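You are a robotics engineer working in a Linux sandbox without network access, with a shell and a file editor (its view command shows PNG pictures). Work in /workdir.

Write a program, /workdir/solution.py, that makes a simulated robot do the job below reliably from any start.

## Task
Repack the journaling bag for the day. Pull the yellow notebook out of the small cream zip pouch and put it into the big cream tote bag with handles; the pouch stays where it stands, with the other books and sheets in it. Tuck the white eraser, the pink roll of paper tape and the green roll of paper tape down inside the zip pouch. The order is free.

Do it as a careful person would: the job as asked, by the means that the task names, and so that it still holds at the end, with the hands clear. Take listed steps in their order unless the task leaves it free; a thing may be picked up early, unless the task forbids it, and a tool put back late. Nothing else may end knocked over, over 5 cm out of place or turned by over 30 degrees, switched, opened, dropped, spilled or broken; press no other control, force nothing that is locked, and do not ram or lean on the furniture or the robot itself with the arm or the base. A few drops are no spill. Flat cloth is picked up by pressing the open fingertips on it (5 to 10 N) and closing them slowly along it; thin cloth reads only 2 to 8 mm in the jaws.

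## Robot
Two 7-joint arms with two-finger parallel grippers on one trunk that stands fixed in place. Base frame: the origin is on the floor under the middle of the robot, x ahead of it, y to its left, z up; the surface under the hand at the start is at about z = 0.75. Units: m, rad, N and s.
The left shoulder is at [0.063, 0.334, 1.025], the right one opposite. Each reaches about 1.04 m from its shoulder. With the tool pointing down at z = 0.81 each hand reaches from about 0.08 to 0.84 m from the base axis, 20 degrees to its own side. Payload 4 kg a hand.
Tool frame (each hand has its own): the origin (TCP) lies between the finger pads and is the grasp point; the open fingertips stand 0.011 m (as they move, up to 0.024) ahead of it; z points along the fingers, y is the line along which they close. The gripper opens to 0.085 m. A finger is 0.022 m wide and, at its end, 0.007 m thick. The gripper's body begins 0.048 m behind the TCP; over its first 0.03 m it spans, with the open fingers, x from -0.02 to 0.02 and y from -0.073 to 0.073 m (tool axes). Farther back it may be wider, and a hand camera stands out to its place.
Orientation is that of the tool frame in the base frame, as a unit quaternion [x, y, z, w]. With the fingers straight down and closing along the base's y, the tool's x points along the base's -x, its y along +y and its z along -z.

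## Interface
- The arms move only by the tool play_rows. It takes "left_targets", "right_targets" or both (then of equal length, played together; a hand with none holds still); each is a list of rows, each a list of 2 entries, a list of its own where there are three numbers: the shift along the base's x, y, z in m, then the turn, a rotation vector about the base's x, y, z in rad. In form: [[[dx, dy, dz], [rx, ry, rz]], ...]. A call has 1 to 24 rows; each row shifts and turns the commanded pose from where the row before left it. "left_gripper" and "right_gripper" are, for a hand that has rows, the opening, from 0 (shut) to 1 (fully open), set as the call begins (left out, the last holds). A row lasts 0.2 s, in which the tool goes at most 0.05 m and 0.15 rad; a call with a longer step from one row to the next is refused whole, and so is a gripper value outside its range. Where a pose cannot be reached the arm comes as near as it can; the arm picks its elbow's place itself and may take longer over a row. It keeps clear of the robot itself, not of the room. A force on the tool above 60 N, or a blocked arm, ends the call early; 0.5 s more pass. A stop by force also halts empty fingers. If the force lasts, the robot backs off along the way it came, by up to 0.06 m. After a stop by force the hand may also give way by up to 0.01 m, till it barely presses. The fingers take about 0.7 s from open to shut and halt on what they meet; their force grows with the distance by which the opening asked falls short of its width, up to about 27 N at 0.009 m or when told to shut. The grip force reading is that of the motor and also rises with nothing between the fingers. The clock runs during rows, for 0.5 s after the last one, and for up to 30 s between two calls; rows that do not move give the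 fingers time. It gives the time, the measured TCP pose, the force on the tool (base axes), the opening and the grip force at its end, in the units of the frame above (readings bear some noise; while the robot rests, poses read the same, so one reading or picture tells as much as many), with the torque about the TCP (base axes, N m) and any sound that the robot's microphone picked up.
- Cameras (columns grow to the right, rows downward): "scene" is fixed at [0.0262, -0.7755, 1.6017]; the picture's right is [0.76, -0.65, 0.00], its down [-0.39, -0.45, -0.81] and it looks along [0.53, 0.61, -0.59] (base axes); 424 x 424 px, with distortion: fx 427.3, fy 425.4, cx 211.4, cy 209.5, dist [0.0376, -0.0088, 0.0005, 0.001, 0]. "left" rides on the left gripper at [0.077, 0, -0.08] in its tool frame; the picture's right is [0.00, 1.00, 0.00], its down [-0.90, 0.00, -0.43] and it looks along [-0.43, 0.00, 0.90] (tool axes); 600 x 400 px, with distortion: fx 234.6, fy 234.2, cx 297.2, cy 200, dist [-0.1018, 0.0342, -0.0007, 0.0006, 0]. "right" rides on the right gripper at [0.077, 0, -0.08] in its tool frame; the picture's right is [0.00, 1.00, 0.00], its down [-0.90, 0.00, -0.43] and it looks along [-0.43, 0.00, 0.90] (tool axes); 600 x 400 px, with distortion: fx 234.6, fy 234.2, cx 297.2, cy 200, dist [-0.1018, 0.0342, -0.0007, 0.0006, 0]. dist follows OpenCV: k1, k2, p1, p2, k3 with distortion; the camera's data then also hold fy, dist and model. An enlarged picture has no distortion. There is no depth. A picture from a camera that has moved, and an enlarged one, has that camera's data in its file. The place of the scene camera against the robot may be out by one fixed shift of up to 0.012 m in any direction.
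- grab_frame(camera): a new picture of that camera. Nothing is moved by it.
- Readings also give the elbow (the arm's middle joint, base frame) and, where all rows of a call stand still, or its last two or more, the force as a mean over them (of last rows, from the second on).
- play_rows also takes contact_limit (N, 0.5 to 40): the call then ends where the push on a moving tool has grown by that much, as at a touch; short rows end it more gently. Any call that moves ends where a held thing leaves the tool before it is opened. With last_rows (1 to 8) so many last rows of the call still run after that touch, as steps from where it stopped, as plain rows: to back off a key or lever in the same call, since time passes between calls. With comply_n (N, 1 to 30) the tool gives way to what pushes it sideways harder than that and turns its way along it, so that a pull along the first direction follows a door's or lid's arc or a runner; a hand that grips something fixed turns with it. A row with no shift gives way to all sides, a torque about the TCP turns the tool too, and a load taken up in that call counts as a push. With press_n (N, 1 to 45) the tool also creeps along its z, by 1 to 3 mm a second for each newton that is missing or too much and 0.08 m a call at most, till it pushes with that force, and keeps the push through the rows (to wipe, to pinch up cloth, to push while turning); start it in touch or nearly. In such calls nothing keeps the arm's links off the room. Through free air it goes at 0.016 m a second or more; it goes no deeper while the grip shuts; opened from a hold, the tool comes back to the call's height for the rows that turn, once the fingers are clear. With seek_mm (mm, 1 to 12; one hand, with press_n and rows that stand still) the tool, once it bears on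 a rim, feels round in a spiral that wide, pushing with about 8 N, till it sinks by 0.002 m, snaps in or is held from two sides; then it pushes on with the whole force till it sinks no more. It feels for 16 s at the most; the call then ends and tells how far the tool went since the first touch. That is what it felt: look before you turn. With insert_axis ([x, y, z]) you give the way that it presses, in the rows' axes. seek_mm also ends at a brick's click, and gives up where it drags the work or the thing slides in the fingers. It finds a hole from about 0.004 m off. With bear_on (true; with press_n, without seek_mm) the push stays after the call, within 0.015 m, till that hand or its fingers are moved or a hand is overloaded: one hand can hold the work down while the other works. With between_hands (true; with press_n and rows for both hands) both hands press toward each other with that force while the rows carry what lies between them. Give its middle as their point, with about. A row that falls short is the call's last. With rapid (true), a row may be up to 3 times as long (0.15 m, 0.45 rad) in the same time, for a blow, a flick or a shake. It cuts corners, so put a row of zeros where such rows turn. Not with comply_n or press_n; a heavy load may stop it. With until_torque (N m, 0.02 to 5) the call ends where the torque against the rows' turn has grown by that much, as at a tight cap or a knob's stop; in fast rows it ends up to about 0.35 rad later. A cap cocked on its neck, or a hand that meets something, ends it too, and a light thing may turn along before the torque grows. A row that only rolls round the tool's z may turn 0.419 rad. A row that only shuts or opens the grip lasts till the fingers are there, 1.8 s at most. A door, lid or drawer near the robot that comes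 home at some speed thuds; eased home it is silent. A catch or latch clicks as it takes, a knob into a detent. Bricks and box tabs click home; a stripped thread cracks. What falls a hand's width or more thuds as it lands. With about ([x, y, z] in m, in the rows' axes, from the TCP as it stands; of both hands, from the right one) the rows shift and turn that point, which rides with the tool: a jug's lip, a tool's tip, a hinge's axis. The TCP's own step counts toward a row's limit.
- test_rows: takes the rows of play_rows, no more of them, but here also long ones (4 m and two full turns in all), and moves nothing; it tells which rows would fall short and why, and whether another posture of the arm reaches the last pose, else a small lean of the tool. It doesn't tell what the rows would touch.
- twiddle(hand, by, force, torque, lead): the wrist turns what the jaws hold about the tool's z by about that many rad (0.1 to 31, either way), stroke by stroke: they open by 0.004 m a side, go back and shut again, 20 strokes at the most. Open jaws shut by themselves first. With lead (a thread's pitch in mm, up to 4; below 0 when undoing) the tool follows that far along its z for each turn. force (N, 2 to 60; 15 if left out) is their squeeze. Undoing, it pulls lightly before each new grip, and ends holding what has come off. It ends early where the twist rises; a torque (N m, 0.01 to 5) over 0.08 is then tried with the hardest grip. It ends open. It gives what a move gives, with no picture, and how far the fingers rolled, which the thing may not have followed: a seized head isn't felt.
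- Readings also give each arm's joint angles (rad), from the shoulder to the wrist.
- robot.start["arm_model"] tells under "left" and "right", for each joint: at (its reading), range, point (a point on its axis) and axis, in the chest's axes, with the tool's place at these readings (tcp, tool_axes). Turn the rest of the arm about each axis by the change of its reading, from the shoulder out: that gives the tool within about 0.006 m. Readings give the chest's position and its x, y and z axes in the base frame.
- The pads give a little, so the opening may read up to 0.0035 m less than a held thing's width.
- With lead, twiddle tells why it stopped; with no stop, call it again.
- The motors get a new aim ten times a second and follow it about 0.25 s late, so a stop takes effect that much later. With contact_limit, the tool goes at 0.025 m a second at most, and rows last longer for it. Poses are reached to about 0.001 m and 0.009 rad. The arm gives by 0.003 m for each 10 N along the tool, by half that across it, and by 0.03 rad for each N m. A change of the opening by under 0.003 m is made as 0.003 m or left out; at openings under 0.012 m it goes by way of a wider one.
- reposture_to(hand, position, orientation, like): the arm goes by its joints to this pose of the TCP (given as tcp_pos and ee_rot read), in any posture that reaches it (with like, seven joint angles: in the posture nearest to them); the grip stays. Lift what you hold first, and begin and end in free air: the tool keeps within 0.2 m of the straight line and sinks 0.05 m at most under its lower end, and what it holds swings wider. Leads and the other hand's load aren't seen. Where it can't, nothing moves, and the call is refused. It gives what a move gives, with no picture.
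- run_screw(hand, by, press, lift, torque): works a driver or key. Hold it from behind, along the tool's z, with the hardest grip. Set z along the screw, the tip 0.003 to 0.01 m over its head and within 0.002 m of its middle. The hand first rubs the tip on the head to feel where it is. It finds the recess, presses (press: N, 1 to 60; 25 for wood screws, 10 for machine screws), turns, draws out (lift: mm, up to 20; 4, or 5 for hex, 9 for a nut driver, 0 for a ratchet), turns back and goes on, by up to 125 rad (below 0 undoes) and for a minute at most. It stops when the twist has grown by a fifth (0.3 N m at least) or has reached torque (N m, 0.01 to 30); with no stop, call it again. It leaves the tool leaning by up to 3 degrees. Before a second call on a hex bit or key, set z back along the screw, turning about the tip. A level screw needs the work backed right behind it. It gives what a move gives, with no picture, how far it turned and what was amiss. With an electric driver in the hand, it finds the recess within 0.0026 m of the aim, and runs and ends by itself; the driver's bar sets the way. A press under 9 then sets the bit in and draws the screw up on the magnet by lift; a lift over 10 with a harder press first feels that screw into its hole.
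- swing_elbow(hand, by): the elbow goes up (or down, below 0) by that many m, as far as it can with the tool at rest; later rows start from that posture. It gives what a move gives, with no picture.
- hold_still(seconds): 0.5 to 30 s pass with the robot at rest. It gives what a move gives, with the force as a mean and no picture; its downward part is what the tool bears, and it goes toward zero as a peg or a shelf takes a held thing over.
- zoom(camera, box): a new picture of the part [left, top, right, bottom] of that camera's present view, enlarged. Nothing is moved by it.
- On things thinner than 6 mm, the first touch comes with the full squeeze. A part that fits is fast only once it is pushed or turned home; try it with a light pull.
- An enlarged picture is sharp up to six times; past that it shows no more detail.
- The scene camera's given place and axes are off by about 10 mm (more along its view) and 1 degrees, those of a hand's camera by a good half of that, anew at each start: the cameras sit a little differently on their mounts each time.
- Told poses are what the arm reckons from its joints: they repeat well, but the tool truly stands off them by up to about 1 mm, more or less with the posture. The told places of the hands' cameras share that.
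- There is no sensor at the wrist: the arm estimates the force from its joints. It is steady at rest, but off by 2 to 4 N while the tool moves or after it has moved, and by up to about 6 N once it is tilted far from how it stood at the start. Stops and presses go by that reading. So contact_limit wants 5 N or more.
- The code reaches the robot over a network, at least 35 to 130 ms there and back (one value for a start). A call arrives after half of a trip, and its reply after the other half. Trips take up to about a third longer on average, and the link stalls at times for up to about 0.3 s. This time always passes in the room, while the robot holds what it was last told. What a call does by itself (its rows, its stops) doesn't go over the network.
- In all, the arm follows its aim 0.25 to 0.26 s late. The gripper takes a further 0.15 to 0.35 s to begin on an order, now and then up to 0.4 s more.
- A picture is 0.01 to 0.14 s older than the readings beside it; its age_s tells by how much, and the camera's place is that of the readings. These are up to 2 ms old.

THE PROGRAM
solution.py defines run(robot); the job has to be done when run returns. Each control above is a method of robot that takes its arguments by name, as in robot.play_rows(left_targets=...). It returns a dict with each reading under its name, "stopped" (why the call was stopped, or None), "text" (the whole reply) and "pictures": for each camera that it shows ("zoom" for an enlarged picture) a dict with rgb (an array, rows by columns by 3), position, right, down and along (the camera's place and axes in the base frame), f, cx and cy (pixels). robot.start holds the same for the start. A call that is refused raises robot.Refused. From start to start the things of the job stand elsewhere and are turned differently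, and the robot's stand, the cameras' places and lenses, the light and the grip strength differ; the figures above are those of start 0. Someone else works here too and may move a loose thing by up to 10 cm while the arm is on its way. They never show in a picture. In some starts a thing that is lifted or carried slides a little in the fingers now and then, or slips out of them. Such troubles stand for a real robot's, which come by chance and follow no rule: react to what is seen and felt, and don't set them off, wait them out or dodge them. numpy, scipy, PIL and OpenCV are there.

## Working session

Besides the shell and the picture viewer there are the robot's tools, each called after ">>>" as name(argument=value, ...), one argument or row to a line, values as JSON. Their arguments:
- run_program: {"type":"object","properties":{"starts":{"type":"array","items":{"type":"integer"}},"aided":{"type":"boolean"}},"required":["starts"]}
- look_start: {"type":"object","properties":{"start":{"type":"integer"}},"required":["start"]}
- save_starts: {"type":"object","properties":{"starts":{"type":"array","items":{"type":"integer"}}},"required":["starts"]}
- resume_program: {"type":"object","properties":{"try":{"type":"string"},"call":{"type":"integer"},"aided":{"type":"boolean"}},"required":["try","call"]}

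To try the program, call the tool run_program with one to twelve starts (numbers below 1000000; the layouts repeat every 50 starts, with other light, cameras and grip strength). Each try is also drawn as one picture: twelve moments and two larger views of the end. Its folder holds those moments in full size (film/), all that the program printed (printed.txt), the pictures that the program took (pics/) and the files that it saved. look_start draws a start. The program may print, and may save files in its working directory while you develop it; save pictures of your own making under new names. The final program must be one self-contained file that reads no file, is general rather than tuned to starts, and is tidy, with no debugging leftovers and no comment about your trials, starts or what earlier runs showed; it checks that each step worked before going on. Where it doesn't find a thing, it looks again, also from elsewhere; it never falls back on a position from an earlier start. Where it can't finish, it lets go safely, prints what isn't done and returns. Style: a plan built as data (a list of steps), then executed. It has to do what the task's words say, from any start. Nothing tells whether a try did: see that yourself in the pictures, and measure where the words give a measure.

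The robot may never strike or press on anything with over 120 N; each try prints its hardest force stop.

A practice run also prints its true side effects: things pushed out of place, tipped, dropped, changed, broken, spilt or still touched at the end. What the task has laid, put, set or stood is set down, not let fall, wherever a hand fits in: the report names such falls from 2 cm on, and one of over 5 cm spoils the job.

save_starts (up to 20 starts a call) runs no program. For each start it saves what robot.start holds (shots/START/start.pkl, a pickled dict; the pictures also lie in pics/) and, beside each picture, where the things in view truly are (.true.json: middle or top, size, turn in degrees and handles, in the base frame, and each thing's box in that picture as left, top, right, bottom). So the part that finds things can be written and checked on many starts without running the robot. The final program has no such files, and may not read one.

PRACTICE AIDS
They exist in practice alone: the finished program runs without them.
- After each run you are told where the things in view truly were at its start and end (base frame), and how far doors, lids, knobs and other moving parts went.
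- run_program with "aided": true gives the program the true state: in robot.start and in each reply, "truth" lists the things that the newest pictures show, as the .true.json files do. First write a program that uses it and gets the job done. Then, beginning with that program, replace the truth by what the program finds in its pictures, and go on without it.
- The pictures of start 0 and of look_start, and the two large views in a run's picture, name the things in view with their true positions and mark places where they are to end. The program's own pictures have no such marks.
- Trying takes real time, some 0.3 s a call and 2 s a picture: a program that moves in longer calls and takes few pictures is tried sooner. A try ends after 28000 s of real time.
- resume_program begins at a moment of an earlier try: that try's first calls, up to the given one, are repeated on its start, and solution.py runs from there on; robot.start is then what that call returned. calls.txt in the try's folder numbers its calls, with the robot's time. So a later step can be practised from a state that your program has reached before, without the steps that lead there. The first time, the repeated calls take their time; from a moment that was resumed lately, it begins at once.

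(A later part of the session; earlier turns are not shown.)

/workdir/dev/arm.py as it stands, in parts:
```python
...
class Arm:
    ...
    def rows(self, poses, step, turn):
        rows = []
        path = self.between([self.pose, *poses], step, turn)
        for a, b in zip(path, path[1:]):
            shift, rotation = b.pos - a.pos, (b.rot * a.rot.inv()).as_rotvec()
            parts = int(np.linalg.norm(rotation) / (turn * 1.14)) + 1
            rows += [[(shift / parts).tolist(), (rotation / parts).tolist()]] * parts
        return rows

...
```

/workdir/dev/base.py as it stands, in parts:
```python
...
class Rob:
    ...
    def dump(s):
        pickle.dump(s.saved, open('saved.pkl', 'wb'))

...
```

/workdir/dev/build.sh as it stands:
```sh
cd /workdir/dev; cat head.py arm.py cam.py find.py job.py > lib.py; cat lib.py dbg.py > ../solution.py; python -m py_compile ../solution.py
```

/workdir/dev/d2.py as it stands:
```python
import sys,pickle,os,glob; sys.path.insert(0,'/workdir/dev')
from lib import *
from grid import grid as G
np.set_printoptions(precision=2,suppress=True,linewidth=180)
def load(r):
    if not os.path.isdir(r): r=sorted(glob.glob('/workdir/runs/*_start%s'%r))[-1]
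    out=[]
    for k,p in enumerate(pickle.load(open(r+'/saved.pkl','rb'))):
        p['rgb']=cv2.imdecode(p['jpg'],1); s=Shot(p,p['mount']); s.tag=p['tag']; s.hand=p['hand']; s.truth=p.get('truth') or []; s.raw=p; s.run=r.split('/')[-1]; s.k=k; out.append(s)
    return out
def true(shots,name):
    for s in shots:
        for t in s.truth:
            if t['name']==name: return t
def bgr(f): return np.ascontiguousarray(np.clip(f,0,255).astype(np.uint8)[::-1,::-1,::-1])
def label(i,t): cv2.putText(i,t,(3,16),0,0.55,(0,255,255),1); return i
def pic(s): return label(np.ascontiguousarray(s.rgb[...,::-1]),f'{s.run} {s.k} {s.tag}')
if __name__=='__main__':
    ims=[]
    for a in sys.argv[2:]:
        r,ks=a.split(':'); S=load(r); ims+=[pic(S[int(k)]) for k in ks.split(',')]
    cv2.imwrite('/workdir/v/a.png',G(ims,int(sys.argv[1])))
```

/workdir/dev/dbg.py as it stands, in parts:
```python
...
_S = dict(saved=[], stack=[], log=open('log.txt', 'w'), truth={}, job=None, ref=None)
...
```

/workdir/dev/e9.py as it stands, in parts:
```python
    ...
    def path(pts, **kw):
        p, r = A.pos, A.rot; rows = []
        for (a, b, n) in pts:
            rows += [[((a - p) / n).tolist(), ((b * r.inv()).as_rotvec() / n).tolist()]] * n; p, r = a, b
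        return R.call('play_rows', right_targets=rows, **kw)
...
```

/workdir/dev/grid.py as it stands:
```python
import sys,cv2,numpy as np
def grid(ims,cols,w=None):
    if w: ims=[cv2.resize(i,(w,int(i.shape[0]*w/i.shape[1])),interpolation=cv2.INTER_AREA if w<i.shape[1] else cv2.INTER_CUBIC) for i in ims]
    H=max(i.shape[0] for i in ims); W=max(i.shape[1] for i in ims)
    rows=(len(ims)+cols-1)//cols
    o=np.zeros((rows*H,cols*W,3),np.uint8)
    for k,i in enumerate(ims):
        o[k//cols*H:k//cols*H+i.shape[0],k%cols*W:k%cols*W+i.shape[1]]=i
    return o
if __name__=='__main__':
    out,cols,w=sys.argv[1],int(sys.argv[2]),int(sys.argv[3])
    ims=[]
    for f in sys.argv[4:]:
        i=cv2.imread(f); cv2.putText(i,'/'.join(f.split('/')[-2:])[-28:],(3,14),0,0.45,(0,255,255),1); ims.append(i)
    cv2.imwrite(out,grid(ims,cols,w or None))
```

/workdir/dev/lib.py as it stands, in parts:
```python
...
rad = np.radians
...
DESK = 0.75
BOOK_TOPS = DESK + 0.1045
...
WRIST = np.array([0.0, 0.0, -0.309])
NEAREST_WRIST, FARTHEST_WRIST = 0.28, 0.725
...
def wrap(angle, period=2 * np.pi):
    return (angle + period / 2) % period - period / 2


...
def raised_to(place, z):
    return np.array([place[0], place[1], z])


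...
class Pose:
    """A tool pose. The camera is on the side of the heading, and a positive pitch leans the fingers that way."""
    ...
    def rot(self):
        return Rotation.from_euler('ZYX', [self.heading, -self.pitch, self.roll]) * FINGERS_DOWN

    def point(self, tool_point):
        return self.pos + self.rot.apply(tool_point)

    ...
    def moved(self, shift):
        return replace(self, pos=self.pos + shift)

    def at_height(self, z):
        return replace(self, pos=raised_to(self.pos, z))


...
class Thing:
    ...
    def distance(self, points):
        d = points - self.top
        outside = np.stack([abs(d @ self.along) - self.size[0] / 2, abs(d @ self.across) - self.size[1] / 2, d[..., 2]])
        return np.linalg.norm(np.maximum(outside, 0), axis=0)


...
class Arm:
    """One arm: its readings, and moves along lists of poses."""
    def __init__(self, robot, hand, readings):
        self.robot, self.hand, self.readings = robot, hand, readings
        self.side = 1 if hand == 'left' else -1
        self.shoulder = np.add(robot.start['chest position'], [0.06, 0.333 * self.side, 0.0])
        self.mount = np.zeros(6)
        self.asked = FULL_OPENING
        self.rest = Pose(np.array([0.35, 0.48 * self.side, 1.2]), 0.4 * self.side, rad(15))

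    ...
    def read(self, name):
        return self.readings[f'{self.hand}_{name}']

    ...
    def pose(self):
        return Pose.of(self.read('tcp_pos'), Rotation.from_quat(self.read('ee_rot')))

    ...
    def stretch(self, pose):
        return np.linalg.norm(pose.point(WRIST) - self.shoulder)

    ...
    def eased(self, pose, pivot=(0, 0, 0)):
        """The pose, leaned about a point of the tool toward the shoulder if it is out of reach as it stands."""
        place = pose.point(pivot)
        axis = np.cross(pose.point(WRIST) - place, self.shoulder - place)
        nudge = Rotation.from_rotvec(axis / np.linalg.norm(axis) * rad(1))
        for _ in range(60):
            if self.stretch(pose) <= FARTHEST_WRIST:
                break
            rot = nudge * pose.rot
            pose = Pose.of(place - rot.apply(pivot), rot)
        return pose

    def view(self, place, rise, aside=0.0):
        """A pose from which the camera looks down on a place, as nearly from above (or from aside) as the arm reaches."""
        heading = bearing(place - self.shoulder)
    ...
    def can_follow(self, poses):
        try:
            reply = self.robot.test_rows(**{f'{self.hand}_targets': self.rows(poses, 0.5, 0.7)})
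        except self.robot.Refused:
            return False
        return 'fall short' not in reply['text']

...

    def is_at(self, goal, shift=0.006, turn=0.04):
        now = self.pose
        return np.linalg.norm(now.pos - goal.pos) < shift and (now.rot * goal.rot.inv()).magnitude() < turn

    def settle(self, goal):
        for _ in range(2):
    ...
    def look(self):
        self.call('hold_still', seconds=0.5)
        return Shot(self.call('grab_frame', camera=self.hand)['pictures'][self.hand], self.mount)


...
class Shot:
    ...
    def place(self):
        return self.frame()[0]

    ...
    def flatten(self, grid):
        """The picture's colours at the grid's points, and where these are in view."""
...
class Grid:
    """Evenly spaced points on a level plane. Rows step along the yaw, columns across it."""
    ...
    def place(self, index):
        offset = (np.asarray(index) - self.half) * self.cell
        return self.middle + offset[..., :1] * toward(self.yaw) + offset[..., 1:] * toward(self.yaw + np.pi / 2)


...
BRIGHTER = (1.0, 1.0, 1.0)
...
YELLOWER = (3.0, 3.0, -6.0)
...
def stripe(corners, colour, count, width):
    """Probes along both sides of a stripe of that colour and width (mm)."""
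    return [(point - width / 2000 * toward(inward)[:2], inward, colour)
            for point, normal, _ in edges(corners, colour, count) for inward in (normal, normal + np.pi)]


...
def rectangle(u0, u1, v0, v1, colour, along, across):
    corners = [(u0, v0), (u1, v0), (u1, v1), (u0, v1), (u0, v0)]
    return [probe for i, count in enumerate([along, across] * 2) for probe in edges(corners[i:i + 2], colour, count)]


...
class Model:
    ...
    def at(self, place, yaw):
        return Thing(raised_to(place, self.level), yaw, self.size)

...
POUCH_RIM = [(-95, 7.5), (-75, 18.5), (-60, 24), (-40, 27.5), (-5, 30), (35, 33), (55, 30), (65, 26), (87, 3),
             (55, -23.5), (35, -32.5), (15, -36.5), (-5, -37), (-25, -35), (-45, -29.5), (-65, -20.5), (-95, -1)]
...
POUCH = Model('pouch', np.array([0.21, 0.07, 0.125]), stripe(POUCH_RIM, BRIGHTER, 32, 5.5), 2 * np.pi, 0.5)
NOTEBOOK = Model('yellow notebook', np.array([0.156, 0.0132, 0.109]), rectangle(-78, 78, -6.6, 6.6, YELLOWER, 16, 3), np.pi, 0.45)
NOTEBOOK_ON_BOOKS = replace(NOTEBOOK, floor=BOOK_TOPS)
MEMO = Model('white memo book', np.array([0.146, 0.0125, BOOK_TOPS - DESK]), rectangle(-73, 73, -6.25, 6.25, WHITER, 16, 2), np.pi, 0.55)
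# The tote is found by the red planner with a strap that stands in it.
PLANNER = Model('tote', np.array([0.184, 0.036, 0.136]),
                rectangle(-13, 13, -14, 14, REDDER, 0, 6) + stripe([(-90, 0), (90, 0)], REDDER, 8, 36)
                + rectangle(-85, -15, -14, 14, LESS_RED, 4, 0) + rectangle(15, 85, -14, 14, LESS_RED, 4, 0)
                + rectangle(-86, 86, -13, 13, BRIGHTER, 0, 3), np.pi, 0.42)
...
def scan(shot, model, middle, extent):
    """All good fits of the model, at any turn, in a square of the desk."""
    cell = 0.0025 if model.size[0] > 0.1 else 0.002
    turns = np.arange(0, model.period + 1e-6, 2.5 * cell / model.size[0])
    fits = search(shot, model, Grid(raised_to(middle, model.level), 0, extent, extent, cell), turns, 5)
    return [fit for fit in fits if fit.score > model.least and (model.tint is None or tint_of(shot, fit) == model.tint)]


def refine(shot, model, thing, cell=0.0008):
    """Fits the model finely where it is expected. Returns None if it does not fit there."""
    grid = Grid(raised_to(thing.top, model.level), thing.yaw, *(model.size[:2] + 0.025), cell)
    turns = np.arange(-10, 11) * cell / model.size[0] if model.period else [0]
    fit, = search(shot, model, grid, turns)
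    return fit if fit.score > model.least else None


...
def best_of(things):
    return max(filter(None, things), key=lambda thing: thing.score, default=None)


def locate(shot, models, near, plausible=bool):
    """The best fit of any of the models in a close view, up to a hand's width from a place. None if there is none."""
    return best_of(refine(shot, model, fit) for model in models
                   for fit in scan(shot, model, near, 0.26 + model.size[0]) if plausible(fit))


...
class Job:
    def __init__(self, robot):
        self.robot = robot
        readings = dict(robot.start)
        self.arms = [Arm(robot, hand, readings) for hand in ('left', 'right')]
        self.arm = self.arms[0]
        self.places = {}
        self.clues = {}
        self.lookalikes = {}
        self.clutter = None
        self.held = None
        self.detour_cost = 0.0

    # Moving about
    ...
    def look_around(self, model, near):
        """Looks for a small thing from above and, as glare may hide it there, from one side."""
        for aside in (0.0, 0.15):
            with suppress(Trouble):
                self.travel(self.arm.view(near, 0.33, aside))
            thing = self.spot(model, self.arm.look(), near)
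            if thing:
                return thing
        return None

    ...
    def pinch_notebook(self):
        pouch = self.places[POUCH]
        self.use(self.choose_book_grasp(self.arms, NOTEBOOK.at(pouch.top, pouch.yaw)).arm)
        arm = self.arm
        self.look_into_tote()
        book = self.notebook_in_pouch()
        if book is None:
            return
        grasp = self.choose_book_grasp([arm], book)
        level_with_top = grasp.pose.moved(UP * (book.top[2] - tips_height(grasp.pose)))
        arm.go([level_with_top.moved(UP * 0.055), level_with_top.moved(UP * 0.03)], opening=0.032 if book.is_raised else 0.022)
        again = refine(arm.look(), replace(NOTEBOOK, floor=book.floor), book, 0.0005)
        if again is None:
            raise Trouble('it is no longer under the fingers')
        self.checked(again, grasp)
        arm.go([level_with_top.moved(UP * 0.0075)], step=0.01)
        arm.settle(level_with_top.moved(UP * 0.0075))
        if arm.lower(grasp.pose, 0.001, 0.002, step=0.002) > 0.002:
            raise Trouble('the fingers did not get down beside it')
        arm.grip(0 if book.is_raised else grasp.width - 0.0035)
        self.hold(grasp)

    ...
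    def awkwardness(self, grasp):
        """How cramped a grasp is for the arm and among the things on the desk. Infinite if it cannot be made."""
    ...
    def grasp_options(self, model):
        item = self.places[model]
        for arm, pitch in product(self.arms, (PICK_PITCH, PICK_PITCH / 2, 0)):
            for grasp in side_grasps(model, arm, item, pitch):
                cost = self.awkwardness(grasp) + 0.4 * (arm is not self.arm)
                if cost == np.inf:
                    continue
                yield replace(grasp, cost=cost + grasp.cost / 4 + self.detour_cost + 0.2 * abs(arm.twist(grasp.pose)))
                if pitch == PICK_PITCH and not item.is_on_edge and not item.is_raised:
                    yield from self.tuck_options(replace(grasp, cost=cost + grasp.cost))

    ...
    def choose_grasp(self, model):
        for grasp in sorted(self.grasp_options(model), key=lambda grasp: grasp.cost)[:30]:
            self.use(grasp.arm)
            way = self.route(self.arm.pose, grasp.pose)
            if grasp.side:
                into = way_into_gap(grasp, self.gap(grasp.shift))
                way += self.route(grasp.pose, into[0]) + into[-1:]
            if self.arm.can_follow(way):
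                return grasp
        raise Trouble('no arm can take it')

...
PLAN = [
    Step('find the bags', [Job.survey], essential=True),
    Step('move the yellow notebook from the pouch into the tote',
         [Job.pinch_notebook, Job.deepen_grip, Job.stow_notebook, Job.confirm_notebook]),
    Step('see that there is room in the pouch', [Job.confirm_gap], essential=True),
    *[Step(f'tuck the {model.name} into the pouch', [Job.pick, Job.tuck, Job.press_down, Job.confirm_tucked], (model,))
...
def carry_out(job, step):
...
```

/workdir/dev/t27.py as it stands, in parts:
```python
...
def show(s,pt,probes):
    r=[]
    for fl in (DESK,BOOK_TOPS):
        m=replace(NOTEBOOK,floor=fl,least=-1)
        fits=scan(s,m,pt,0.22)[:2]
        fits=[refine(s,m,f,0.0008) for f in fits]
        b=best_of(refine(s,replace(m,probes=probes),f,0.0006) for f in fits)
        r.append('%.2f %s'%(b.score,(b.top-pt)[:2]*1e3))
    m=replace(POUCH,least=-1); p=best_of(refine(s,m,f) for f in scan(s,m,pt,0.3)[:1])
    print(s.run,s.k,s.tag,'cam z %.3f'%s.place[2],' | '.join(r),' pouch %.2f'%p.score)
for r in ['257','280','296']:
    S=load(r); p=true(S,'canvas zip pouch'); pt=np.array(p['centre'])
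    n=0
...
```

```bash
cd /workdir/runs; sed -n 10,34p 036_start257/log.txt | cut -c1-170; grep -n -A14 "take eraser" 036_start307/log.txt | head -40 | cut -c1-220; cd ../dev; python d2.py 2 257:8,9 /workdir/runs/035_start257:7,8
```

```text
  52.8 pinch_notebook
  52.8   grasp right head -7 pitch 15 side 0 width 13 tilt 0 shift 0 cost 1.87
  52.8 park
  85.0   unwind left True [-0.7 -0.1 -0.1  1.5 -0.1  1.5  0.1]
  92.9   look 6 look_into_tote right w 85.3 
  92.9   spot tote at [973.1  28.9]  score 0.64 moved [ 2.5 -2.5] err [5.1 4.9]
  92.9 notebook_in_pouch
  97.6   look 7 notebook_in_pouch right w 85.3 
  97.6   grasp right head -8 pitch 15 side 0 width 13 tilt 0 shift 0 cost 2.22
 100.7   look 8 pinch_notebook right w 32.1 
 100.7   TROUBLE in pinch_notebook Trouble('it is no longer under the fingers') w 32.1 [ 700.8 -159.7 1019.7] [ 0.2  0.7 -0.3  0.9  0.4  1.3 -0.6]
 100.7 recover
 102.5 park
 106.8   unwind right True [-0.7 -0.1 -0.1  1.5 -0.1  1.5  0.1]
 108.8 pinch_notebook
 108.8   grasp right head -7 pitch 15 side 0 width 13 tilt 0 shift 0 cost 2.22
 117.3   look 9 look_into_tote right w 85.3 
 117.3   spot tote at [973.1  28.9]  score 0.66 moved [0. 0.] err [5.1 4.9]
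 117.3 notebook_in_pouch
 122.2   look 10 notebook_in_pouch right w 85.3 
 122.2   grasp right head -8 pitch 15 side 0 width 13 tilt 0 shift 0 cost 2.22
 126.1   look 11 pinch_notebook right w 32.1 
 126.1   TROUBLE in pinch_notebook Trouble('it is no longer under the fingers') w 32.1 [ 699.8 -159.1 1019. ] [ 0.1  0.8 -0.5  0.9  0.5  1.3 -0.7]
 126.1 recover
 128.0 park
132: 350.2 take eraser
133- 350.2 approach eraser
134- 350.2   grasp right head 277 pitch 50 side -1 width 22 tilt 45 shift 0 cost 0.94
135- 356.7   look 31 approach right w 46.0 
136- 356.7   spot eraser None true [0.22, -0.147, 0.756]
137- 356.7 look_around eraser
138- 364.3   look 32 look_around right w 46.0 
139- 364.3   spot eraser None true [0.22, -0.147, 0.756]
140- 367.5   look 33 look_around right w 46.0 
141- 367.5   spot eraser at [ 219.  -147.2]  score 0.95 moved [ 0.8 -1.9] err [-1.  -0.2]
142- 369.9   TEXT right hand out of reach, approached as far as the arm can: row 5 (row 5: joint 4 at its end (1 is at the shoulder); short by 0.009 m and 0.122 rad)
143- 369.9   TROUBLE in approach Trouble('the right arm fell short') w 46.0 [ 295.9 -244.3  978.7] [ 0.7 -0.4  0.3  2.5  0.2  0.5  0. ]
144- 369.9 recover
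145- 371.4 park
146- 376.9   unwind right True [-0.7 -0.1 -0.1  1.5 -0.1  1.5  0.1]
147: 378.9 take eraser
148- 378.9 approach eraser
149- 378.9   grasp right head 277 pitch 50 side -1 width 22 tilt 45 shift 0 cost 0.93
150- 389.1   look 34 approach right w 46.0 
151- 389.1   spot eraser None true [0.22, -0.147, 0.756]
152- 389.1 look_around eraser
153- 396.2   look 35 look_around right w 46.0 
154- 396.2   spot eraser None true [0.22, -0.147, 0.756]
155- 399.3   look 36 look_around right w 46.0 
156- 399.3   spot eraser at [ 219.  -147.2]  score 0.95 moved [0. 0.] err [-1.  -0.2]
157- 401.3   TEXT right hand out of reach, approached as far as the arm can: row 5 (row 5: joint 4 at its end (1 is at the shoulder); short by 0.01 m and 0.122 rad)
158- 401.3   TROUBLE in approach Trouble('the right arm fell short') w 46.0 [ 295.8 -248.5  978.7] [ 1.2 -0.6  0.5  2.5  0.6  0.7 -0.5]
159- 401.3 recover
160- 402.9 park
161- 409.7   unwind right True [-0.7 -0.1 -0.1  1.5 -0.1  1.5  0.1]
162: 411.7 take eraser
163- 411.7 approach eraser
164- 411.7   grasp right head 277 pitch 50 side -1 width 22 tilt 45 shift 0 cost 0.93
165- 421.8   look 37 approach right w 46.0 
166- 421.8   spot eraser None true [0.22, -0.147, 0.756]
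167- 421.8 look_around eraser
168- 429.1   look 38 look_around right w 46.0 
169- 429.1   spot eraser None true [0.22, -0.147, 0.756]
170- 432.2   look 39 look_around right w 46.0 
171- 432.2   spot eraser at [ 219.  -147.2]  score 0.95 moved [0. 0.] err [-1.  -0.2]
```

View /workdir/v/a.png

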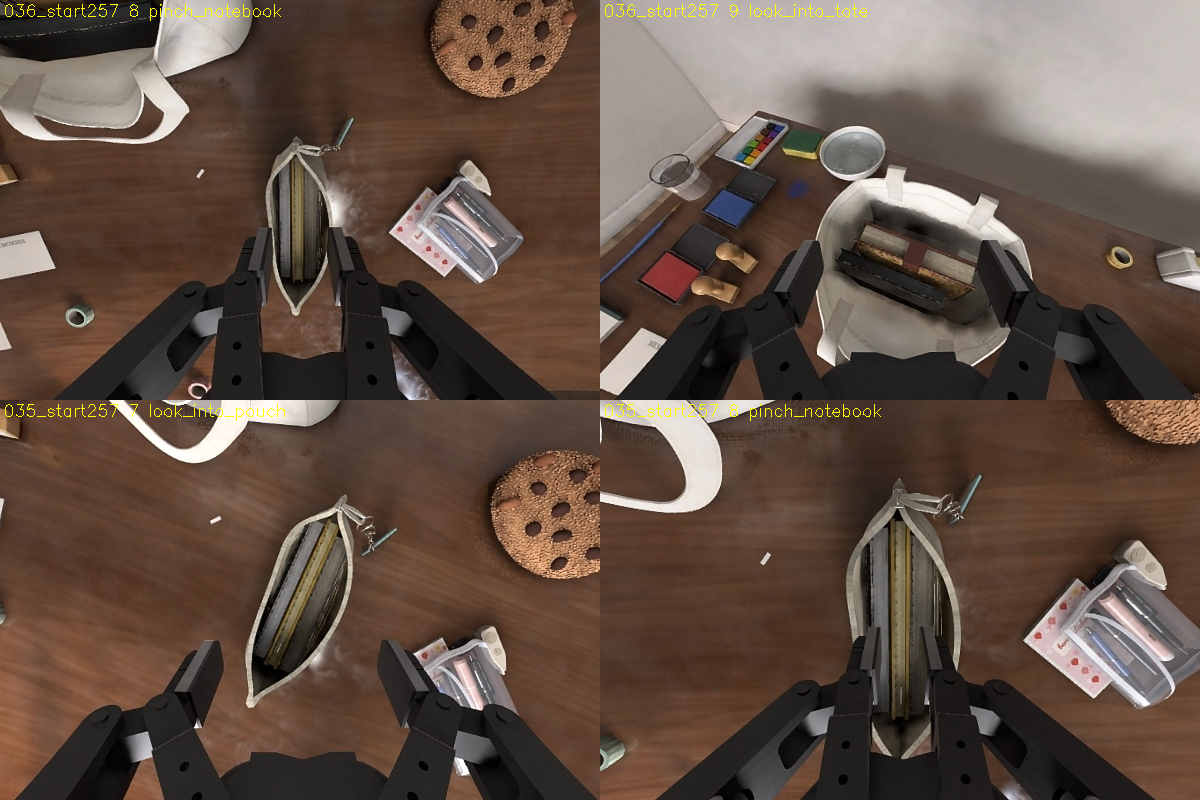

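```bash
cd /workdir/dev; cat > t28.py <<'EOF'
from d2 import *
def covers(v,w): return [p for s in (-v,v) for p in stripe([(-77,s),(77,s)],YELLOWER,12,w)]
def show(s,pt):
    r=[]
    for fl in (DESK,BOOK_TOPS):
        m=replace(NOTEBOOK,floor=fl,least=-1)
        fits=scan(s,m,pt,0.3)[:2]
        fits=[refine(s,m,f,0.0008) for f in fits]
        b=best_of(refine(s,replace(m,probes=covers(5.3,2.8)),f,0.0006) for f in fits)
        r.append('rect %.2f stripes %.2f'%(best_of(fits).score,b.score))
    m=replace(POUCH,least=-1); p=best_of(refine(s,m,f) for f in scan(s,m,pt,0.47)[:3])
    print(s.run,s.k,s.tag,'cam z %.3f'%s.place[2],' | '.join(r),' pouch %.2f'%p.score,(p.top-pt)[:2]*1e3,'%.1f'%np.degrees(p.yaw))
for r in ['/workdir/runs/035_start257']:
    S=load(r); pt=np.array(true(S,'canvas zip pouch')['centre'])
    for k in(13,14,15): show(S[k],pt)
for r in ['257','251','301','303','305','307']:
    S=load(r); p=true(S,'canvas zip pouch'); pt=np.array(p['centre'])
    T=[s for s in S if s.tag=='notebook_in_pouch']
    for s in (T[0],T[-1]): show(s,pt)
S=load('/workdir/runs/035_start257'); ims=[]
for s in (S[7],S[13],S[14],load('307')[7],[s for s in load('307') if s.tag=='notebook_in_pouch'][-1]):
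    g=Grid([0.671,-0.155,POUCH.level],rad(-7.6),0.26,0.1,0.0005); i=bgr(s.flatten(g)[0])
    for u,v in POUCH_RIM: cv2.circle(i,(int(g.half[1]-v/1000/g.cell),int(g.half[0]-u/1000/g.cell)),2,(0,0,255),-1)
    ims.append(i)
cv2.imwrite('/workdir/v/a.png',np.hstack(ims))
EOF
python t28.py
```

```text
035_start257 13 look_into_pouch cam z 1.083 rect 0.47 stripes 0.41 | rect 0.78 stripes 0.82  pouch 0.44 [-1.71 -2.6 ] 353.6
035_start257 14 look_into_pouch cam z 1.183 rect 0.56 stripes 0.50 | rect 0.48 stripes 0.60  pouch 0.40 [-1.71 -2.6 ] 354.1
035_start257 15 look_into_pouch cam z 1.184 rect 0.54 stripes 0.48 | rect 0.44 stripes 0.62  pouch 0.39 [-0.79 -2.4 ] 354.1
036_start257 7 notebook_in_pouch cam z 1.154 rect 0.51 stripes 0.57 | rect 0.55 stripes 0.41  pouch 0.84 [ 0.7  -0.89] 353.0
036_start257 29 notebook_in_pouch cam z 1.154 rect 0.49 stripes 0.55 | rect 0.54 stripes 0.44  pouch 0.84 [ 0.7  -0.89] 353.0
036_start251 7 notebook_in_pouch cam z 1.140 rect 0.54 stripes 0.52 | rect 0.48 stripes 0.32  pouch 0.80 [ 0.79 -0.12] 352.8
036_start251 29 notebook_in_pouch cam z 1.140 rect 0.54 stripes 0.55 | rect 0.49 stripes 0.30  pouch 0.82 [ 0.79 -0.12] 352.4
036_start301 7 notebook_in_pouch cam z 1.141 rect 0.49 stripes 0.39 | rect 0.48 stripes 0.31  pouch 0.80 [1.78 1.39] 352.8
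036_start301 18 notebook_in_pouch cam z 1.141 rect 0.30 stripes 0.14 | rect 0.22 stripes 0.09  pouch 0.75 [0.89 0.7 ] 352.8
036_start303 7 notebook_in_pouch cam z 1.149 rect 0.44 stripes 0.37 | rect 0.49 stripes 0.25  pouch 0.75 [ 1.59 -0.2 ] 352.5
036_start303 29 notebook_in_pouch cam z 1.150 rect 0.42 stripes 0.35 | rect 0.48 stripes 0.27  pouch 0.75 [ 1.59 -0.2 ] 352.3
036_start305 7 notebook_in_pouch cam z 1.138 rect 0.47 stripes 0.45 | rect 0.50 stripes 0.35  pouch 0.85 [0. 0.] 352.5
036_start305 17 notebook_in_pouch cam z 1.137 rect 0.37 stripes 0.28 | rect 0.28 stripes 0.12  pouch 0.75 [-0.12 -0.29] 352.8
036_start307 7 notebook_in_pouch cam z 1.143 rect 0.47 stripes 0.40 | rect 0.47 stripes 0.26  pouch 0.74 [-0.12  1.71] 352.4
036_start307 23 notebook_in_pouch cam z 1.143 rect 0.27 stripes 0.16 | rect 0.22 stripes 0.09  pouch 0.71 [-0.67  0.91] 352.6
```

View /workdir/v/a.png

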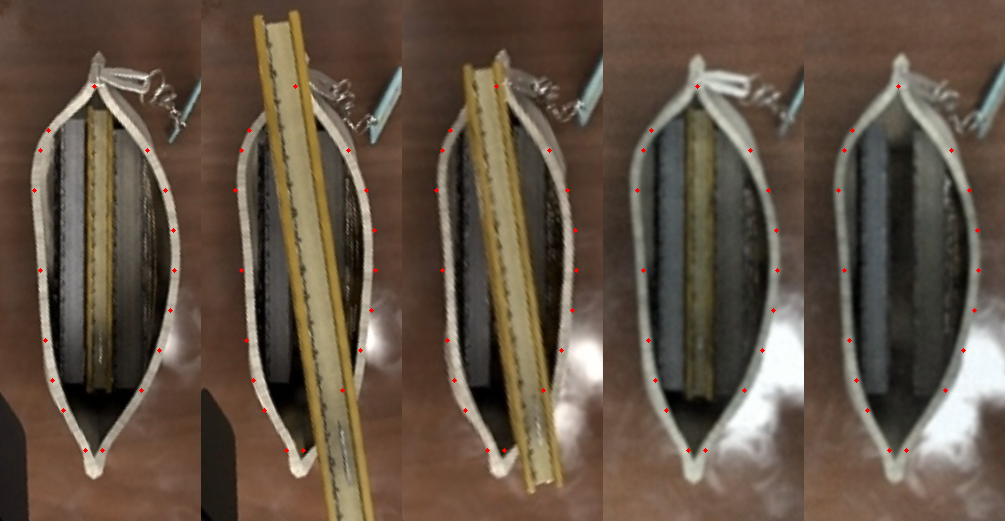

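```bash
cd /workdir/dev; cat > t29.py <<'EOF'
from d2 import *
def covers(u0,v,w,n): return [p for s in (-v,v) for e in (-1,1) for p in stripe([(e*u0,s),(e*76,s)],YELLOWER,n,w)]
def ends(u0,n): return rectangle(u0,77,-6.6,6.6,YELLOWER,n,0)+rectangle(-77,-u0,-6.6,6.6,YELLOWER,n,0)
V=dict(full=covers(0,5.3,2.8,6),o45=covers(45,5.3,2.8,4),o55=covers(55,5.3,2.8,3),r50=ends(50,5),b50=rectangle(50,77,-6.6,6.6,BRIGHTER,3,0)+rectangle(-77,-50,-6.6,6.6,BRIGHTER,3,0)+covers(50,5.3,2.8,4))
def show(s,pt):
    m=replace(NOTEBOOK_ON_BOOKS,least=-1)
    fits=scan(s,m,pt,0.3)[:3]
    r=[]
    for n,p in V.items():
        mm=replace(m,probes=p)
        b=best_of(refine(s,mm,f,0.0006) for f in fits)
        own=scan(s,mm,pt,0.3)[0]
        r.append('%s %.2f (scan %.2f)'%(n,b.score,own.score))
    print(s.run,s.k,'cam z %.3f'%s.place[2],' | '.join(r))
for r in ['/workdir/runs/035_start257']:
    S=load(r); pt=np.array(true(S,'canvas zip pouch')['centre'])
    for k in(13,14,15,16,18,19,20): show(S[k],pt)
for r in ['257','251','301','303','305','307']:
    S=load(r); p=true(S,'canvas zip pouch'); pt=np.array(p['centre'])
    T=[s for s in S if s.tag=='notebook_in_pouch']
    for s in (T[0],T[1]): show(s,pt)
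EOF
python t29.py
```

```text
035_start257 13 cam z 1.083 full 0.83 (scan 0.52) | o45 0.82 (scan 0.40) | o55 0.78 (scan 0.40) | r50 0.67 (scan 0.61) | b50 0.73 (scan 0.43)
035_start257 14 cam z 1.183 full 0.63 (scan 0.44) | o45 0.63 (scan 0.41) | o55 0.63 (scan 0.38) | r50 0.65 (scan 0.77) | b50 0.51 (scan 0.37)
035_start257 15 cam z 1.184 full 0.61 (scan 0.45) | o45 0.65 (scan 0.41) | o55 0.61 (scan 0.38) | r50 0.64 (scan 0.75) | b50 0.47 (scan 0.39)
035_start257 16 cam z 1.183 full 0.57 (scan 0.46) | o45 0.59 (scan 0.41) | o55 0.63 (scan 0.38) | r50 0.63 (scan 0.79) | b50 0.50 (scan 0.37)
035_start257 18 cam z 1.084 full 0.83 (scan 0.51) | o45 0.81 (scan 0.39) | o55 0.81 (scan 0.39) | r50 0.71 (scan 0.61) | b50 0.74 (scan 0.42)
035_start257 19 cam z 1.183 full 0.61 (scan 0.45) | o45 0.62 (scan 0.41) | o55 0.66 (scan 0.37) | r50 0.68 (scan 0.77) | b50 0.52 (scan 0.39)
035_start257 20 cam z 1.183 full 0.64 (scan 0.46) | o45 0.64 (scan 0.42) | o55 0.64 (scan 0.39) | r50 0.67 (scan 0.79) | b50 0.46 (scan 0.38)
036_start257 7 cam z 1.154 full 0.40 (scan 0.10) | o45 0.35 (scan 0.14) | o55 0.38 (scan 0.19) | r50 0.44 (scan 0.65) | b50 0.18 (scan 0.22)
036_start257 10 cam z 1.154 full 0.42 (scan 0.09) | o45 0.36 (scan 0.14) | o55 0.37 (scan 0.16) | r50 0.44 (scan 0.66) | b50 0.18 (scan 0.22)
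036_start251 7 cam z 1.140 full 0.33 (scan 0.10) | o45 0.29 (scan 0.20) | o55 0.29 (scan 0.20) | r50 0.38 (scan 0.60) | b50 0.17 (scan 0.20)
036_start251 10 cam z 1.141 full 0.31 (scan 0.10) | o45 0.27 (scan 0.19) | o55 0.28 (scan 0.20) | r50 0.38 (scan 0.60) | b50 0.18 (scan 0.20)
036_start301 7 cam z 1.141 full 0.30 (scan 0.10) | o45 0.29 (scan 0.14) | o55 0.29 (scan 0.19) | r50 0.35 (scan 0.58) | b50 0.14 (scan 0.20)
036_start301 10 cam z 1.142 full 0.31 (scan 0.11) | o45 0.27 (scan 0.13) | o55 0.28 (scan 0.19) | r50 0.34 (scan 0.57) | b50 0.18 (scan 0.21)
036_start303 7 cam z 1.149 full 0.25 (scan 0.09) | o45 0.24 (scan 0.11) | o55 0.25 (scan 0.13) | r50 0.38 (scan 0.67) | b50 0.12 (scan 0.20)
036_start303 10 cam z 1.151 full 0.26 (scan 0.09) | o45 0.23 (scan 0.12) | o55 0.25 (scan 0.14) | r50 0.36 (scan 0.65) | b50 0.14 (scan 0.21)
036_start305 7 cam z 1.138 full 0.36 (scan 0.10) | o45 0.33 (scan 0.17) | o55 0.34 (scan 0.21) | r50 0.41 (scan 0.65) | b50 0.19 (scan 0.23)
036_start305 10 cam z 1.137 full 0.36 (scan 0.11) | o45 0.32 (scan 0.16) | o55 0.34 (scan 0.21) | r50 0.41 (scan 0.65) | b50 0.22 (scan 0.22)
036_start307 7 cam z 1.143 full 0.27 (scan 0.08) | o45 0.25 (scan 0.13) | o55 0.27 (scan 0.16) | r50 0.36 (scan 0.60) | b50 0.13 (scan 0.21)
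036_start307 10 cam z 1.143 full 0.27 (scan 0.09) | o45 0.25 (scan 0.12) | o55 0.28 (scan 0.14) | r50 0.36 (scan 0.59) | b50 0.14 (scan 0.22)
```

```bash
cd /workdir/dev; python d2.py 3 307:31,32,33
```

```text
(no output)
```

View /workdir/v/a.png

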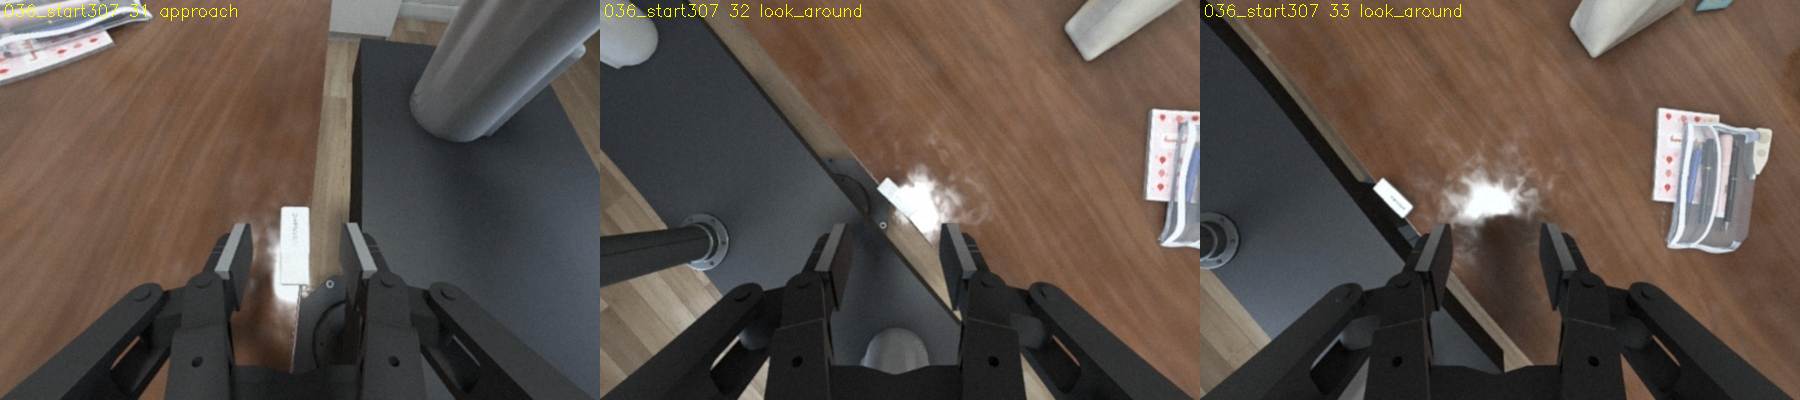

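```bash
cd /workdir/dev; python - <<'EOF'
def sub(path, old, new, count=1):
    s = open(path).read()
    assert s.count(old) >= 1, (path, old[:60])
    open(path, 'w').write(s.replace(old, new, count))
sub('find.py', '''NOTEBOOK_ON_BOOKS = replace(NOTEBOOK, floor=BOOK_TOPS)
''', '''# Both covers are matched one by one here, so that the notebook in its gap, which looks narrower, does not fit.
NOTEBOOK_ON_BOOKS = replace(NOTEBOOK, floor=BOOK_TOPS, least=0.28,
                            probes=[probe for v in (-5.3, 5.3) for probe in stripe([(-77, v), (77, v)], YELLOWER, 20, 2.8)])
''')
sub('job.py', "refine(arm.look(), replace(NOTEBOOK, floor=book.floor), book, 0.0005)", "refine(arm.look(), NOTEBOOK_ON_BOOKS if book.is_raised else NOTEBOOK, book, 0.0005)")
sub('job.py', '''        """Looks for a small thing from above and, as glare may hide it there, from one side."""
        for aside in (0.0, 0.15):''', '''        """Looks for a small thing from one side and from above, as glare may hide it in either view."""
        for aside in (0.15, 0.0):''')
sub('arm.py', '''        """The pose, leaned about a point of the tool toward the shoulder if it is out of reach as it stands."""
        place = pose.point(pivot)
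''', '''        """The pose, pushed out if it is too near the shoulder, or leaned about a point of the tool if it is too far."""
        if self.stretch(pose) < NEAREST_WRIST:
            return pose.moved((pose.point(WRIST) - self.shoulder) * (NEAREST_WRIST / self.stretch(pose) - 1))
        place = pose.point(pivot)
''')
sub('arm.py', '''                break
        return pose

    def between''', '''                break
        return self.eased(pose)

    def between''')
sub('job.py', '''        self.detour_cost = 0.0
''', '''        self.tried = []
        self.detour_cost = 0.0
''')
sub('job.py', '''                cost = self.awkwardness(grasp) + 0.4 * (arm is not self.arm)
''', '''                repeats = sum(other.arm is arm and other.pose.is_near(grasp.pose, 0.02, 0.4) for other in self.tried)
                cost = self.awkwardness(grasp) + 0.4 * (arm is not self.arm) + 0.7 * repeats
''')
sub('job.py', '''            if self.arm.can_follow(way):
''', '''            if self.arm.can_follow(way):
                self.tried.append(grasp)
''')
sub('head.py', '''    def at_height(self, z):''', '''    def is_near(self, other, shift=0.006, turn=0.04):
        return np.linalg.norm(self.pos - other.pos) < shift and (self.rot * other.rot.inv()).magnitude() < turn

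    def at_height(self, z):''')
sub('arm.py', '''    def is_at(self, goal, shift=0.006, turn=0.04):
        now = self.pose
        return np.linalg.norm(now.pos - goal.pos) < shift and (now.rot * goal.rot.inv()).magnitude() < turn

''', '')
import re
for f in ('arm.py','job.py','dbg.py'):
    s=open(f).read(); s=s.replace('.is_at(', '.pose.is_near('); open(f,'w').write(s)
EOF
sh build.sh; grep -n "is_near" lib.py; cat > t29.py <<'EOF'
from d2 import *
def show(s,pt):
    pouch=POUCH.at(pt,rad(-7.6))
    f=locate(s,[NOTEBOOK_ON_BOOKS],pt,lambda fit: pouch.distance(raised_to(fit.top, DESK)) == 0)
    own=scan(s,replace(NOTEBOOK_ON_BOOKS,least=-1),pt,0.416)[0]
    print(s.run,s.k,'cam z %.3f'%s.place[2],'scan %.2f'%own.score, f and (round(f.score,2),(f.top-pt)[:2]*1e3,round(np.degrees(wrap(f.yaw,np.pi)),1)))
for r in ['/workdir/runs/035_start257']:
    S=load(r); pt=np.array(true(S,'canvas zip pouch')['centre'])
    for k in(13,14,15,16,18,19,20): show(S[k],pt)
for r in ['257','251','301','303','305','307']:
    S=load(r); p=true(S,'canvas zip pouch'); pt=np.array(p['centre'])
    T=[s for s in S if s.tag=='notebook_in_pouch']
    for s in (T[0],T[-1]): show(s,pt)
# path check for the near limit
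class R: start={'chest position':[0,0,1.0248]}
arm=Arm(R,'right',{})
v=arm.view(np.array([0.22,-0.147,0.762]),0.33,0.15); print(v.pos,arm.stretch(v))
p=Pose(np.array([0.2959,-0.2443,0.9787]),0,0)
h=Pose(np.array([0.217,-0.123,v.pos[2]]),rad(277),rad(50))
print([round(arm.stretch(q),3) for q in arm.between([v,h],0.04,0.13)])
EOF
python t29.py
```

```text
89:    def is_near(self, other, shift=0.006, turn=0.04):
255:            if self.pose.is_near(poses[-1]):
257:            if not self.pose.is_near(poses[-1], 0.025, 0.15):
263:            if not self.pose.is_near(goal, 0.0006, 0.006):
746:        near = self.arm.pose.is_near(goal, 0.045, 0.6)
1030:                repeats = sum(other.arm is arm and other.pose.is_near(grasp.pose, 0.02, 0.4) for other in self.tried)
1073:                if not arm.pose.is_near(hover):
035_start257 13 cam z 1.083 scan 0.49 (np.float32(0.87), array([-2.69, -3.11]), np.float64(0.8))
035_start257 14 cam z 1.183 scan 0.42 (np.float32(0.61), array([-8.62, -2.25]), np.float64(0.5))
035_start257 15 cam z 1.184 scan 0.43 (np.float32(0.53), array([-10.2 ,  -2.91]), np.float64(0.2))
035_start257 16 cam z 1.183 scan 0.43 (np.float32(0.55), array([-1.43, -1.96]), np.float64(0.5))
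035_start257 18 cam z 1.084 scan 0.49 (np.float32(0.88), array([-6.79, -3.17]), np.float64(0.5))
035_start257 19 cam z 1.183 scan 0.43 (np.float32(0.56), array([-8.87, -2.95]), np.float64(0.5))
035_start257 20 cam z 1.183 scan 0.43 (np.float32(0.63), array([-7.02, -2.18]), np.float64(0.5))
036_start257 7 cam z 1.154 scan 0.10 None
036_start257 29 cam z 1.154 scan 0.10 None
036_start251 7 cam z 1.140 scan 0.12 None
036_start251 29 cam z 1.140 scan 0.13 None
036_start301 7 cam z 1.141 scan 0.12 None
036_start301 18 cam z 1.141 scan 0.22 None
036_start303 7 cam z 1.149 scan 0.08 None
036_start303 29 cam z 1.150 scan 0.08 None
036_start305 7 cam z 1.138 scan 0.11 None
036_start305 17 cam z 1.137 scan 0.21 None
036_start307 7 cam z 1.143 scan 0.09 None
036_start307 23 cam z 1.143 scan 0.09 None
[ 0.31 -0.27  0.99] 0.2939839261757773
[np.float64(0.294), np.float64(0.28), np.float64(0.28), np.float64(0.28), np.float64(0.28), np.float64(0.28), np.float64(0.28), np.float64(0.28), np.float64(0.28), np.float64(0.28), np.float64(0.291), np.float64(0.311), np.float64(0.334), np.float64(0.357), np.float64(0.38), np.float64(0.404), np.float64(0.427), np.float64(0.45), np.float64(0.471), np.float64(0.49)]
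```

```bash
cd /workdir/dev; python - <<'EOF'
s=open('arm.py').read()
old="            parts = int(np.linalg.norm(rotation) / (turn * 1.14)) + 1\n"
new="            parts = int(max(np.linalg.norm(shift) / step, np.linalg.norm(rotation) / turn) / 1.14) + 1\n"
assert old in s
open('arm.py','w').write(s.replace(old,new))
s=open('find.py').read()
open('find.py','w').write(s.replace("least=0.28,","least=0.3,"))
EOF
sh build.sh; cat x7.py x7h.py; awk '$0 ~ /1[56][0-9]\.[0-9]/' ../runs/035_start257/calls.txt | cut -c1-110 | head -30; python - <<'EOF'
import sys; sys.path.insert(0,'/workdir/dev')
from d2 import *
S=load('/workdir/runs/035_start257'); print(S[0].mount.tolist(), S[3].mount.tolist())
EOF
```

```text
def run(robot):
    job = Job(robot); _S['job'] = job; arm = job.arm
    arm.asked = 0.03
    lead = next(side_grasps(PINK_ROLL, arm, Thing(np.array([0.5, 0, PINK_ROLL.level]), 0, PINK_ROLL.size), PICK_PITCH)).lead
    job.held = Grasp(PINK_ROLL, arm, arm.pose, 0.042, lead, 1, -0.022, TILT)
    arm.mount[:] = MOUNT
    job.places[POUCH] = Thing(np.array([0.671, -0.057, 0.875]), rad(-7.6), POUCH.size)
    job.places[PINK_ROLL] = Thing(np.array([0.5, 0.1, 0.765]), 0, PINK_ROLL.size)
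    try:
        job.tuck(PINK_ROLL); job.press_down(PINK_ROLL); job.confirm_tucked(PINK_ROLL)
    except Trouble as t: print(t)
    pickle.dump(_S['saved'], open('saved.pkl', 'wb'))
    print(open('log.txt').read())
TILT=30
MOUNT=[0.001824755203747936, -0.001889105388414435, 0.006696053571840768, 0.0021708123684465713, -0.0017624847352888371, 0.00612593342428152]
60 150.2 s play_rows
61 152.2 s play_rows
62 153.7 s play_rows
63 155.4 s play_rows
64 156.8 s play_rows
65 158.8 s play_rows
66 160.2 s play_rows
67 162.5 s play_rows
68 163.5 s play_rows
69 166.4 s reposture_to
70 168.6 s play_rows
[-0.0012921003021970023, -0.002785064349408639, 0.002820458923650023, -0.0011924525718744557, 0.00503895589534734, 0.006141314755785981] [-0.0005894537016602982, 0.002001304520804529, -0.008440500470960462, -0.003056883560099681, -0.0003332098879079575, 0.003016991138102426]
```

```bash
cd /workdir/dev; cat > x8.py <<'EOF'

def run(robot):
    job = Job(robot); _S['job'] = job; job.arm = job.arms[1]
    job.arms[0].mount[:] = [-0.00129, -0.002785, 0.00282, -0.00119, 0.00504, 0.00614]
    job.arms[1].mount[:] = [-0.00059, 0.0020, -0.00844, -0.003057, -0.00033, 0.003017]
    job.places[POUCH] = POUCH.at([0.6717, -0.156], rad(-7.6))
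    job.places[PLANNER] = PLANNER.at([0.9732, 0.0286], rad(90))
    job.lookalikes = {POUCH: [], PLANNER: []}
    for step in PLAN[1:3]: print(step.aim, carry_out(job, step))
    pickle.dump(_S['saved'], open('saved.pkl', 'wb'))
    print(open('log.txt').read())
EOF
cat lib.py dbg.py x8.py > ../solution.py
```

```text
(no output)
```

>>> resume_program(
  try="035_start257",
  call=70,
  aided=true,
)

```text
start 257: the program ran to its end; ended at 230 s after 31 calls; force stops 0; side effects: none; picture: runs/037_start257/film.png
truly, at the start (base frame, m): yellow notebook middle [0.677, -0.156, 0.808], turned 82.0 degrees; canvas tote bag middle [0.968, 0.024, 0.834]; eraser middle [0.22, -0.147, 0.756], turned 96.0 degrees; canvas zip pouch middle [0.671, -0.155, 0.808]; washi tape roll middle [0.323, 0.098, 0.757], turned -54.0 degrees; washi tape roll middle [0.517, 0.294, 0.757], turned -38.0 degrees; sticker sheet middle [0.663, -0.179, 0.807], its own corners [[0.605, -0.173, 0.751], [0.72, -0.189, 0.751], [0.72, -0.185, 0.862], [0.606, -0.17, 0.862]], 10% lying open; sticker sheet middle [0.663, -0.178, 0.805], its own corners [[0.602, -0.171, 0.751], [0.723, -0.187, 0.751], [0.723, -0.185, 0.859], [0.603, -0.169, 0.859]], 10% lying open; kraft card middle [0.666, -0.182, 0.807], its own corners [[0.621, -0.177, 0.751], [0.711, -0.189, 0.751], [0.711, -0.185, 0.863], [0.622, -0.173, 0.863]], 11% lying open; grey notebook middle [0.67, -0.17, 0.802], turned 83.0 degrees; grey notebook cover middle [0.671, -0.162, 0.803], turned to -0.0 degrees (shut 0.0, open 180.0); yellow notebook cover middle [0.678, -0.149, 0.807], turned to 0.0 degrees (shut 0.0, open 180.0); zip pull middle [0.759, -0.178, 0.877], turned to -5.7 degrees (shut 0.0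, open 25.0); white memo book middle [0.679, -0.14, 0.803], turned -89.0 degrees; white memo book cover middle [0.68, -0.133, 0.804], turned to -0.0 degrees (shut 0.0, open 180.0); black sticker album cover middle [0.679, -0.128, 0.8], turned to -0.0 degrees (shut 0.0, open 180.0)
truly, at the end (base frame, m): yellow notebook middle [0.923, 0.021, 0.808], turned 19.0 degrees; canvas tote bag middle [0.967, 0.024, 0.835]; eraser middle [0.22, -0.147, 0.756], turned 96.0 degrees; canvas zip pouch middle [0.671, -0.155, 0.808]; washi tape roll middle [0.323, 0.098, 0.757], turned -54.0 degrees; washi tape roll middle [0.517, 0.294, 0.757], turned -38.0 degrees; pouch zip slider middle [0.764, -0.165, 0.874], turned 167.0 degrees; zip pull middle [0.761, -0.176, 0.868], turned to 25.0 degrees (shut 0.0, open 25.0); sticker sheet middle [0.663, -0.18, 0.807], its own corners [[0.605, -0.173, 0.751], [0.72, -0.189, 0.751], [0.72, -0.186, 0.862], [0.605, -0.17, 0.862]], 9% lying open; kraft card middle [0.666, -0.182, 0.807], its own corners [[0.621, -0.177, 0.751], [0.711, -0.189, 0.751], [0.711, -0.186, 0.863], [0.622, -0.174, 0.863]], 11% lying open; sticker sheet middle [0.663, -0.178, 0.805], its own corners [[0.602, -0.171, 0.751], [0.723, -0.187, 0.751], [0.723, -0.186, 0.859], [0.602, -0.17, 0.859]], 10% lying open; grey notebook cover middle [0.671, -0.161, 0.803], turned to 0.3 degrees (shut 0.0, open 180.0); grey notebook middle [0.67, -0.17, 0.802], turned 84.0 degrees; key ring middle [0.76, -0.186, 0.853], turned to -24.0 degrees (shut 0.0, open 120.0); white memo book middle [0.679, -0.141, 0.803], turned -91.0 degrees; white memo book cover middle [0.68, -0.135, 0.804], turned to -0.0 degrees (shut 0.0, open 180.0)
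truly, parts that move: grey notebook cover turns from 0 (shut) to 180 (open) degrees: -0 at the start, -0 to 0.3 on the way, 0.3 at the end; yellow notebook cover turns from 0 (shut) to 180 (open) degrees: 0 at the start, -0.1 to 0.1 on the way, -0 at the end; zip pull turns from 0 (shut) to 25 (open) degrees: -5.7 at the start, -5.7 to 25 on the way, 25 at the end; white memo book cover turns from 0 (shut) to 180 (open) degrees: -0 at the start, -0 to -0 on the way, -0 at the end; black sticker album cover turns from 0 (shut) to 180 (open) degrees: -0 at the start, -0 to -0 on the way, -0 at the end; pink sticker book cover turns from 0 (shut) to 180 (open) degrees: -0 at the start, -0 to -0 on the way, -0 at the end; lobster clasp turns from 0 (shut) to 110 (open) degrees: -1.8 at the start, -17.6 to -1.8 on the way, -12.1 at the end; flowered planner strap turns from 0 (shut) to 90 (open) degrees: -0 at the start, -0 to -0 on the way, -0 at the end
move the yellow notebook from the pouch into the tote True
see that there is room in the pouch True
 168.6 pinch_notebook
 168.6   grasp right head -8 pitch 15 side 0 width 13 tilt 0 shift 0 cost 2.22
 176.4   look 0 look_into_tote right w 84.8 
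 176.4   spot tote at [973.2  28.6]  score 0.64 moved [0. 0.] err [5.2 4.6]
 176.4 notebook_in_pouch
 181.3   look 1 notebook_in_pouch right w 84.8 
 181.3   grasp right head 1 pitch 15 side 0 width 13 tilt 0 shift 0 cost 2.22
 184.7   look 2 pinch_notebook right w 32.1 
 184.7   book: second look - first [-1.5 -0. ] yaw 0.8 0.3 first - true [ 0.7 -0.5]
 189.9   lower -1.5 [1.2, 0.2, -0.5]
 191.9   hold w 13.2 dz -1.5
 191.9 deepen_grip
 191.9 stow_notebook
 207.9   stowed at 8.6 [1.0, 1.3, -0.9]
 216.6 confirm_notebook
 222.1   look 3 look_into_tote right w 85.3 
 222.1   spot tote at [973.2  28.6]  score 0.64 moved [0. 0.] err [6.2 4.6]
 222.1 confirm_gap
 222.1 notebook_in_pouch
 227.1   look 4 notebook_in_pouch right w 85.3 
 230.2   look 5 look_into_pouch right w 85.3 
 230.2   spot pouch at [ 671.6 -156.3]  score 0.65 moved [-0.1 -0.3] err [ 0.6 -1.3]
```

```bash
cd /workdir/dev; sh build.sh
```

```text
(no output)
```

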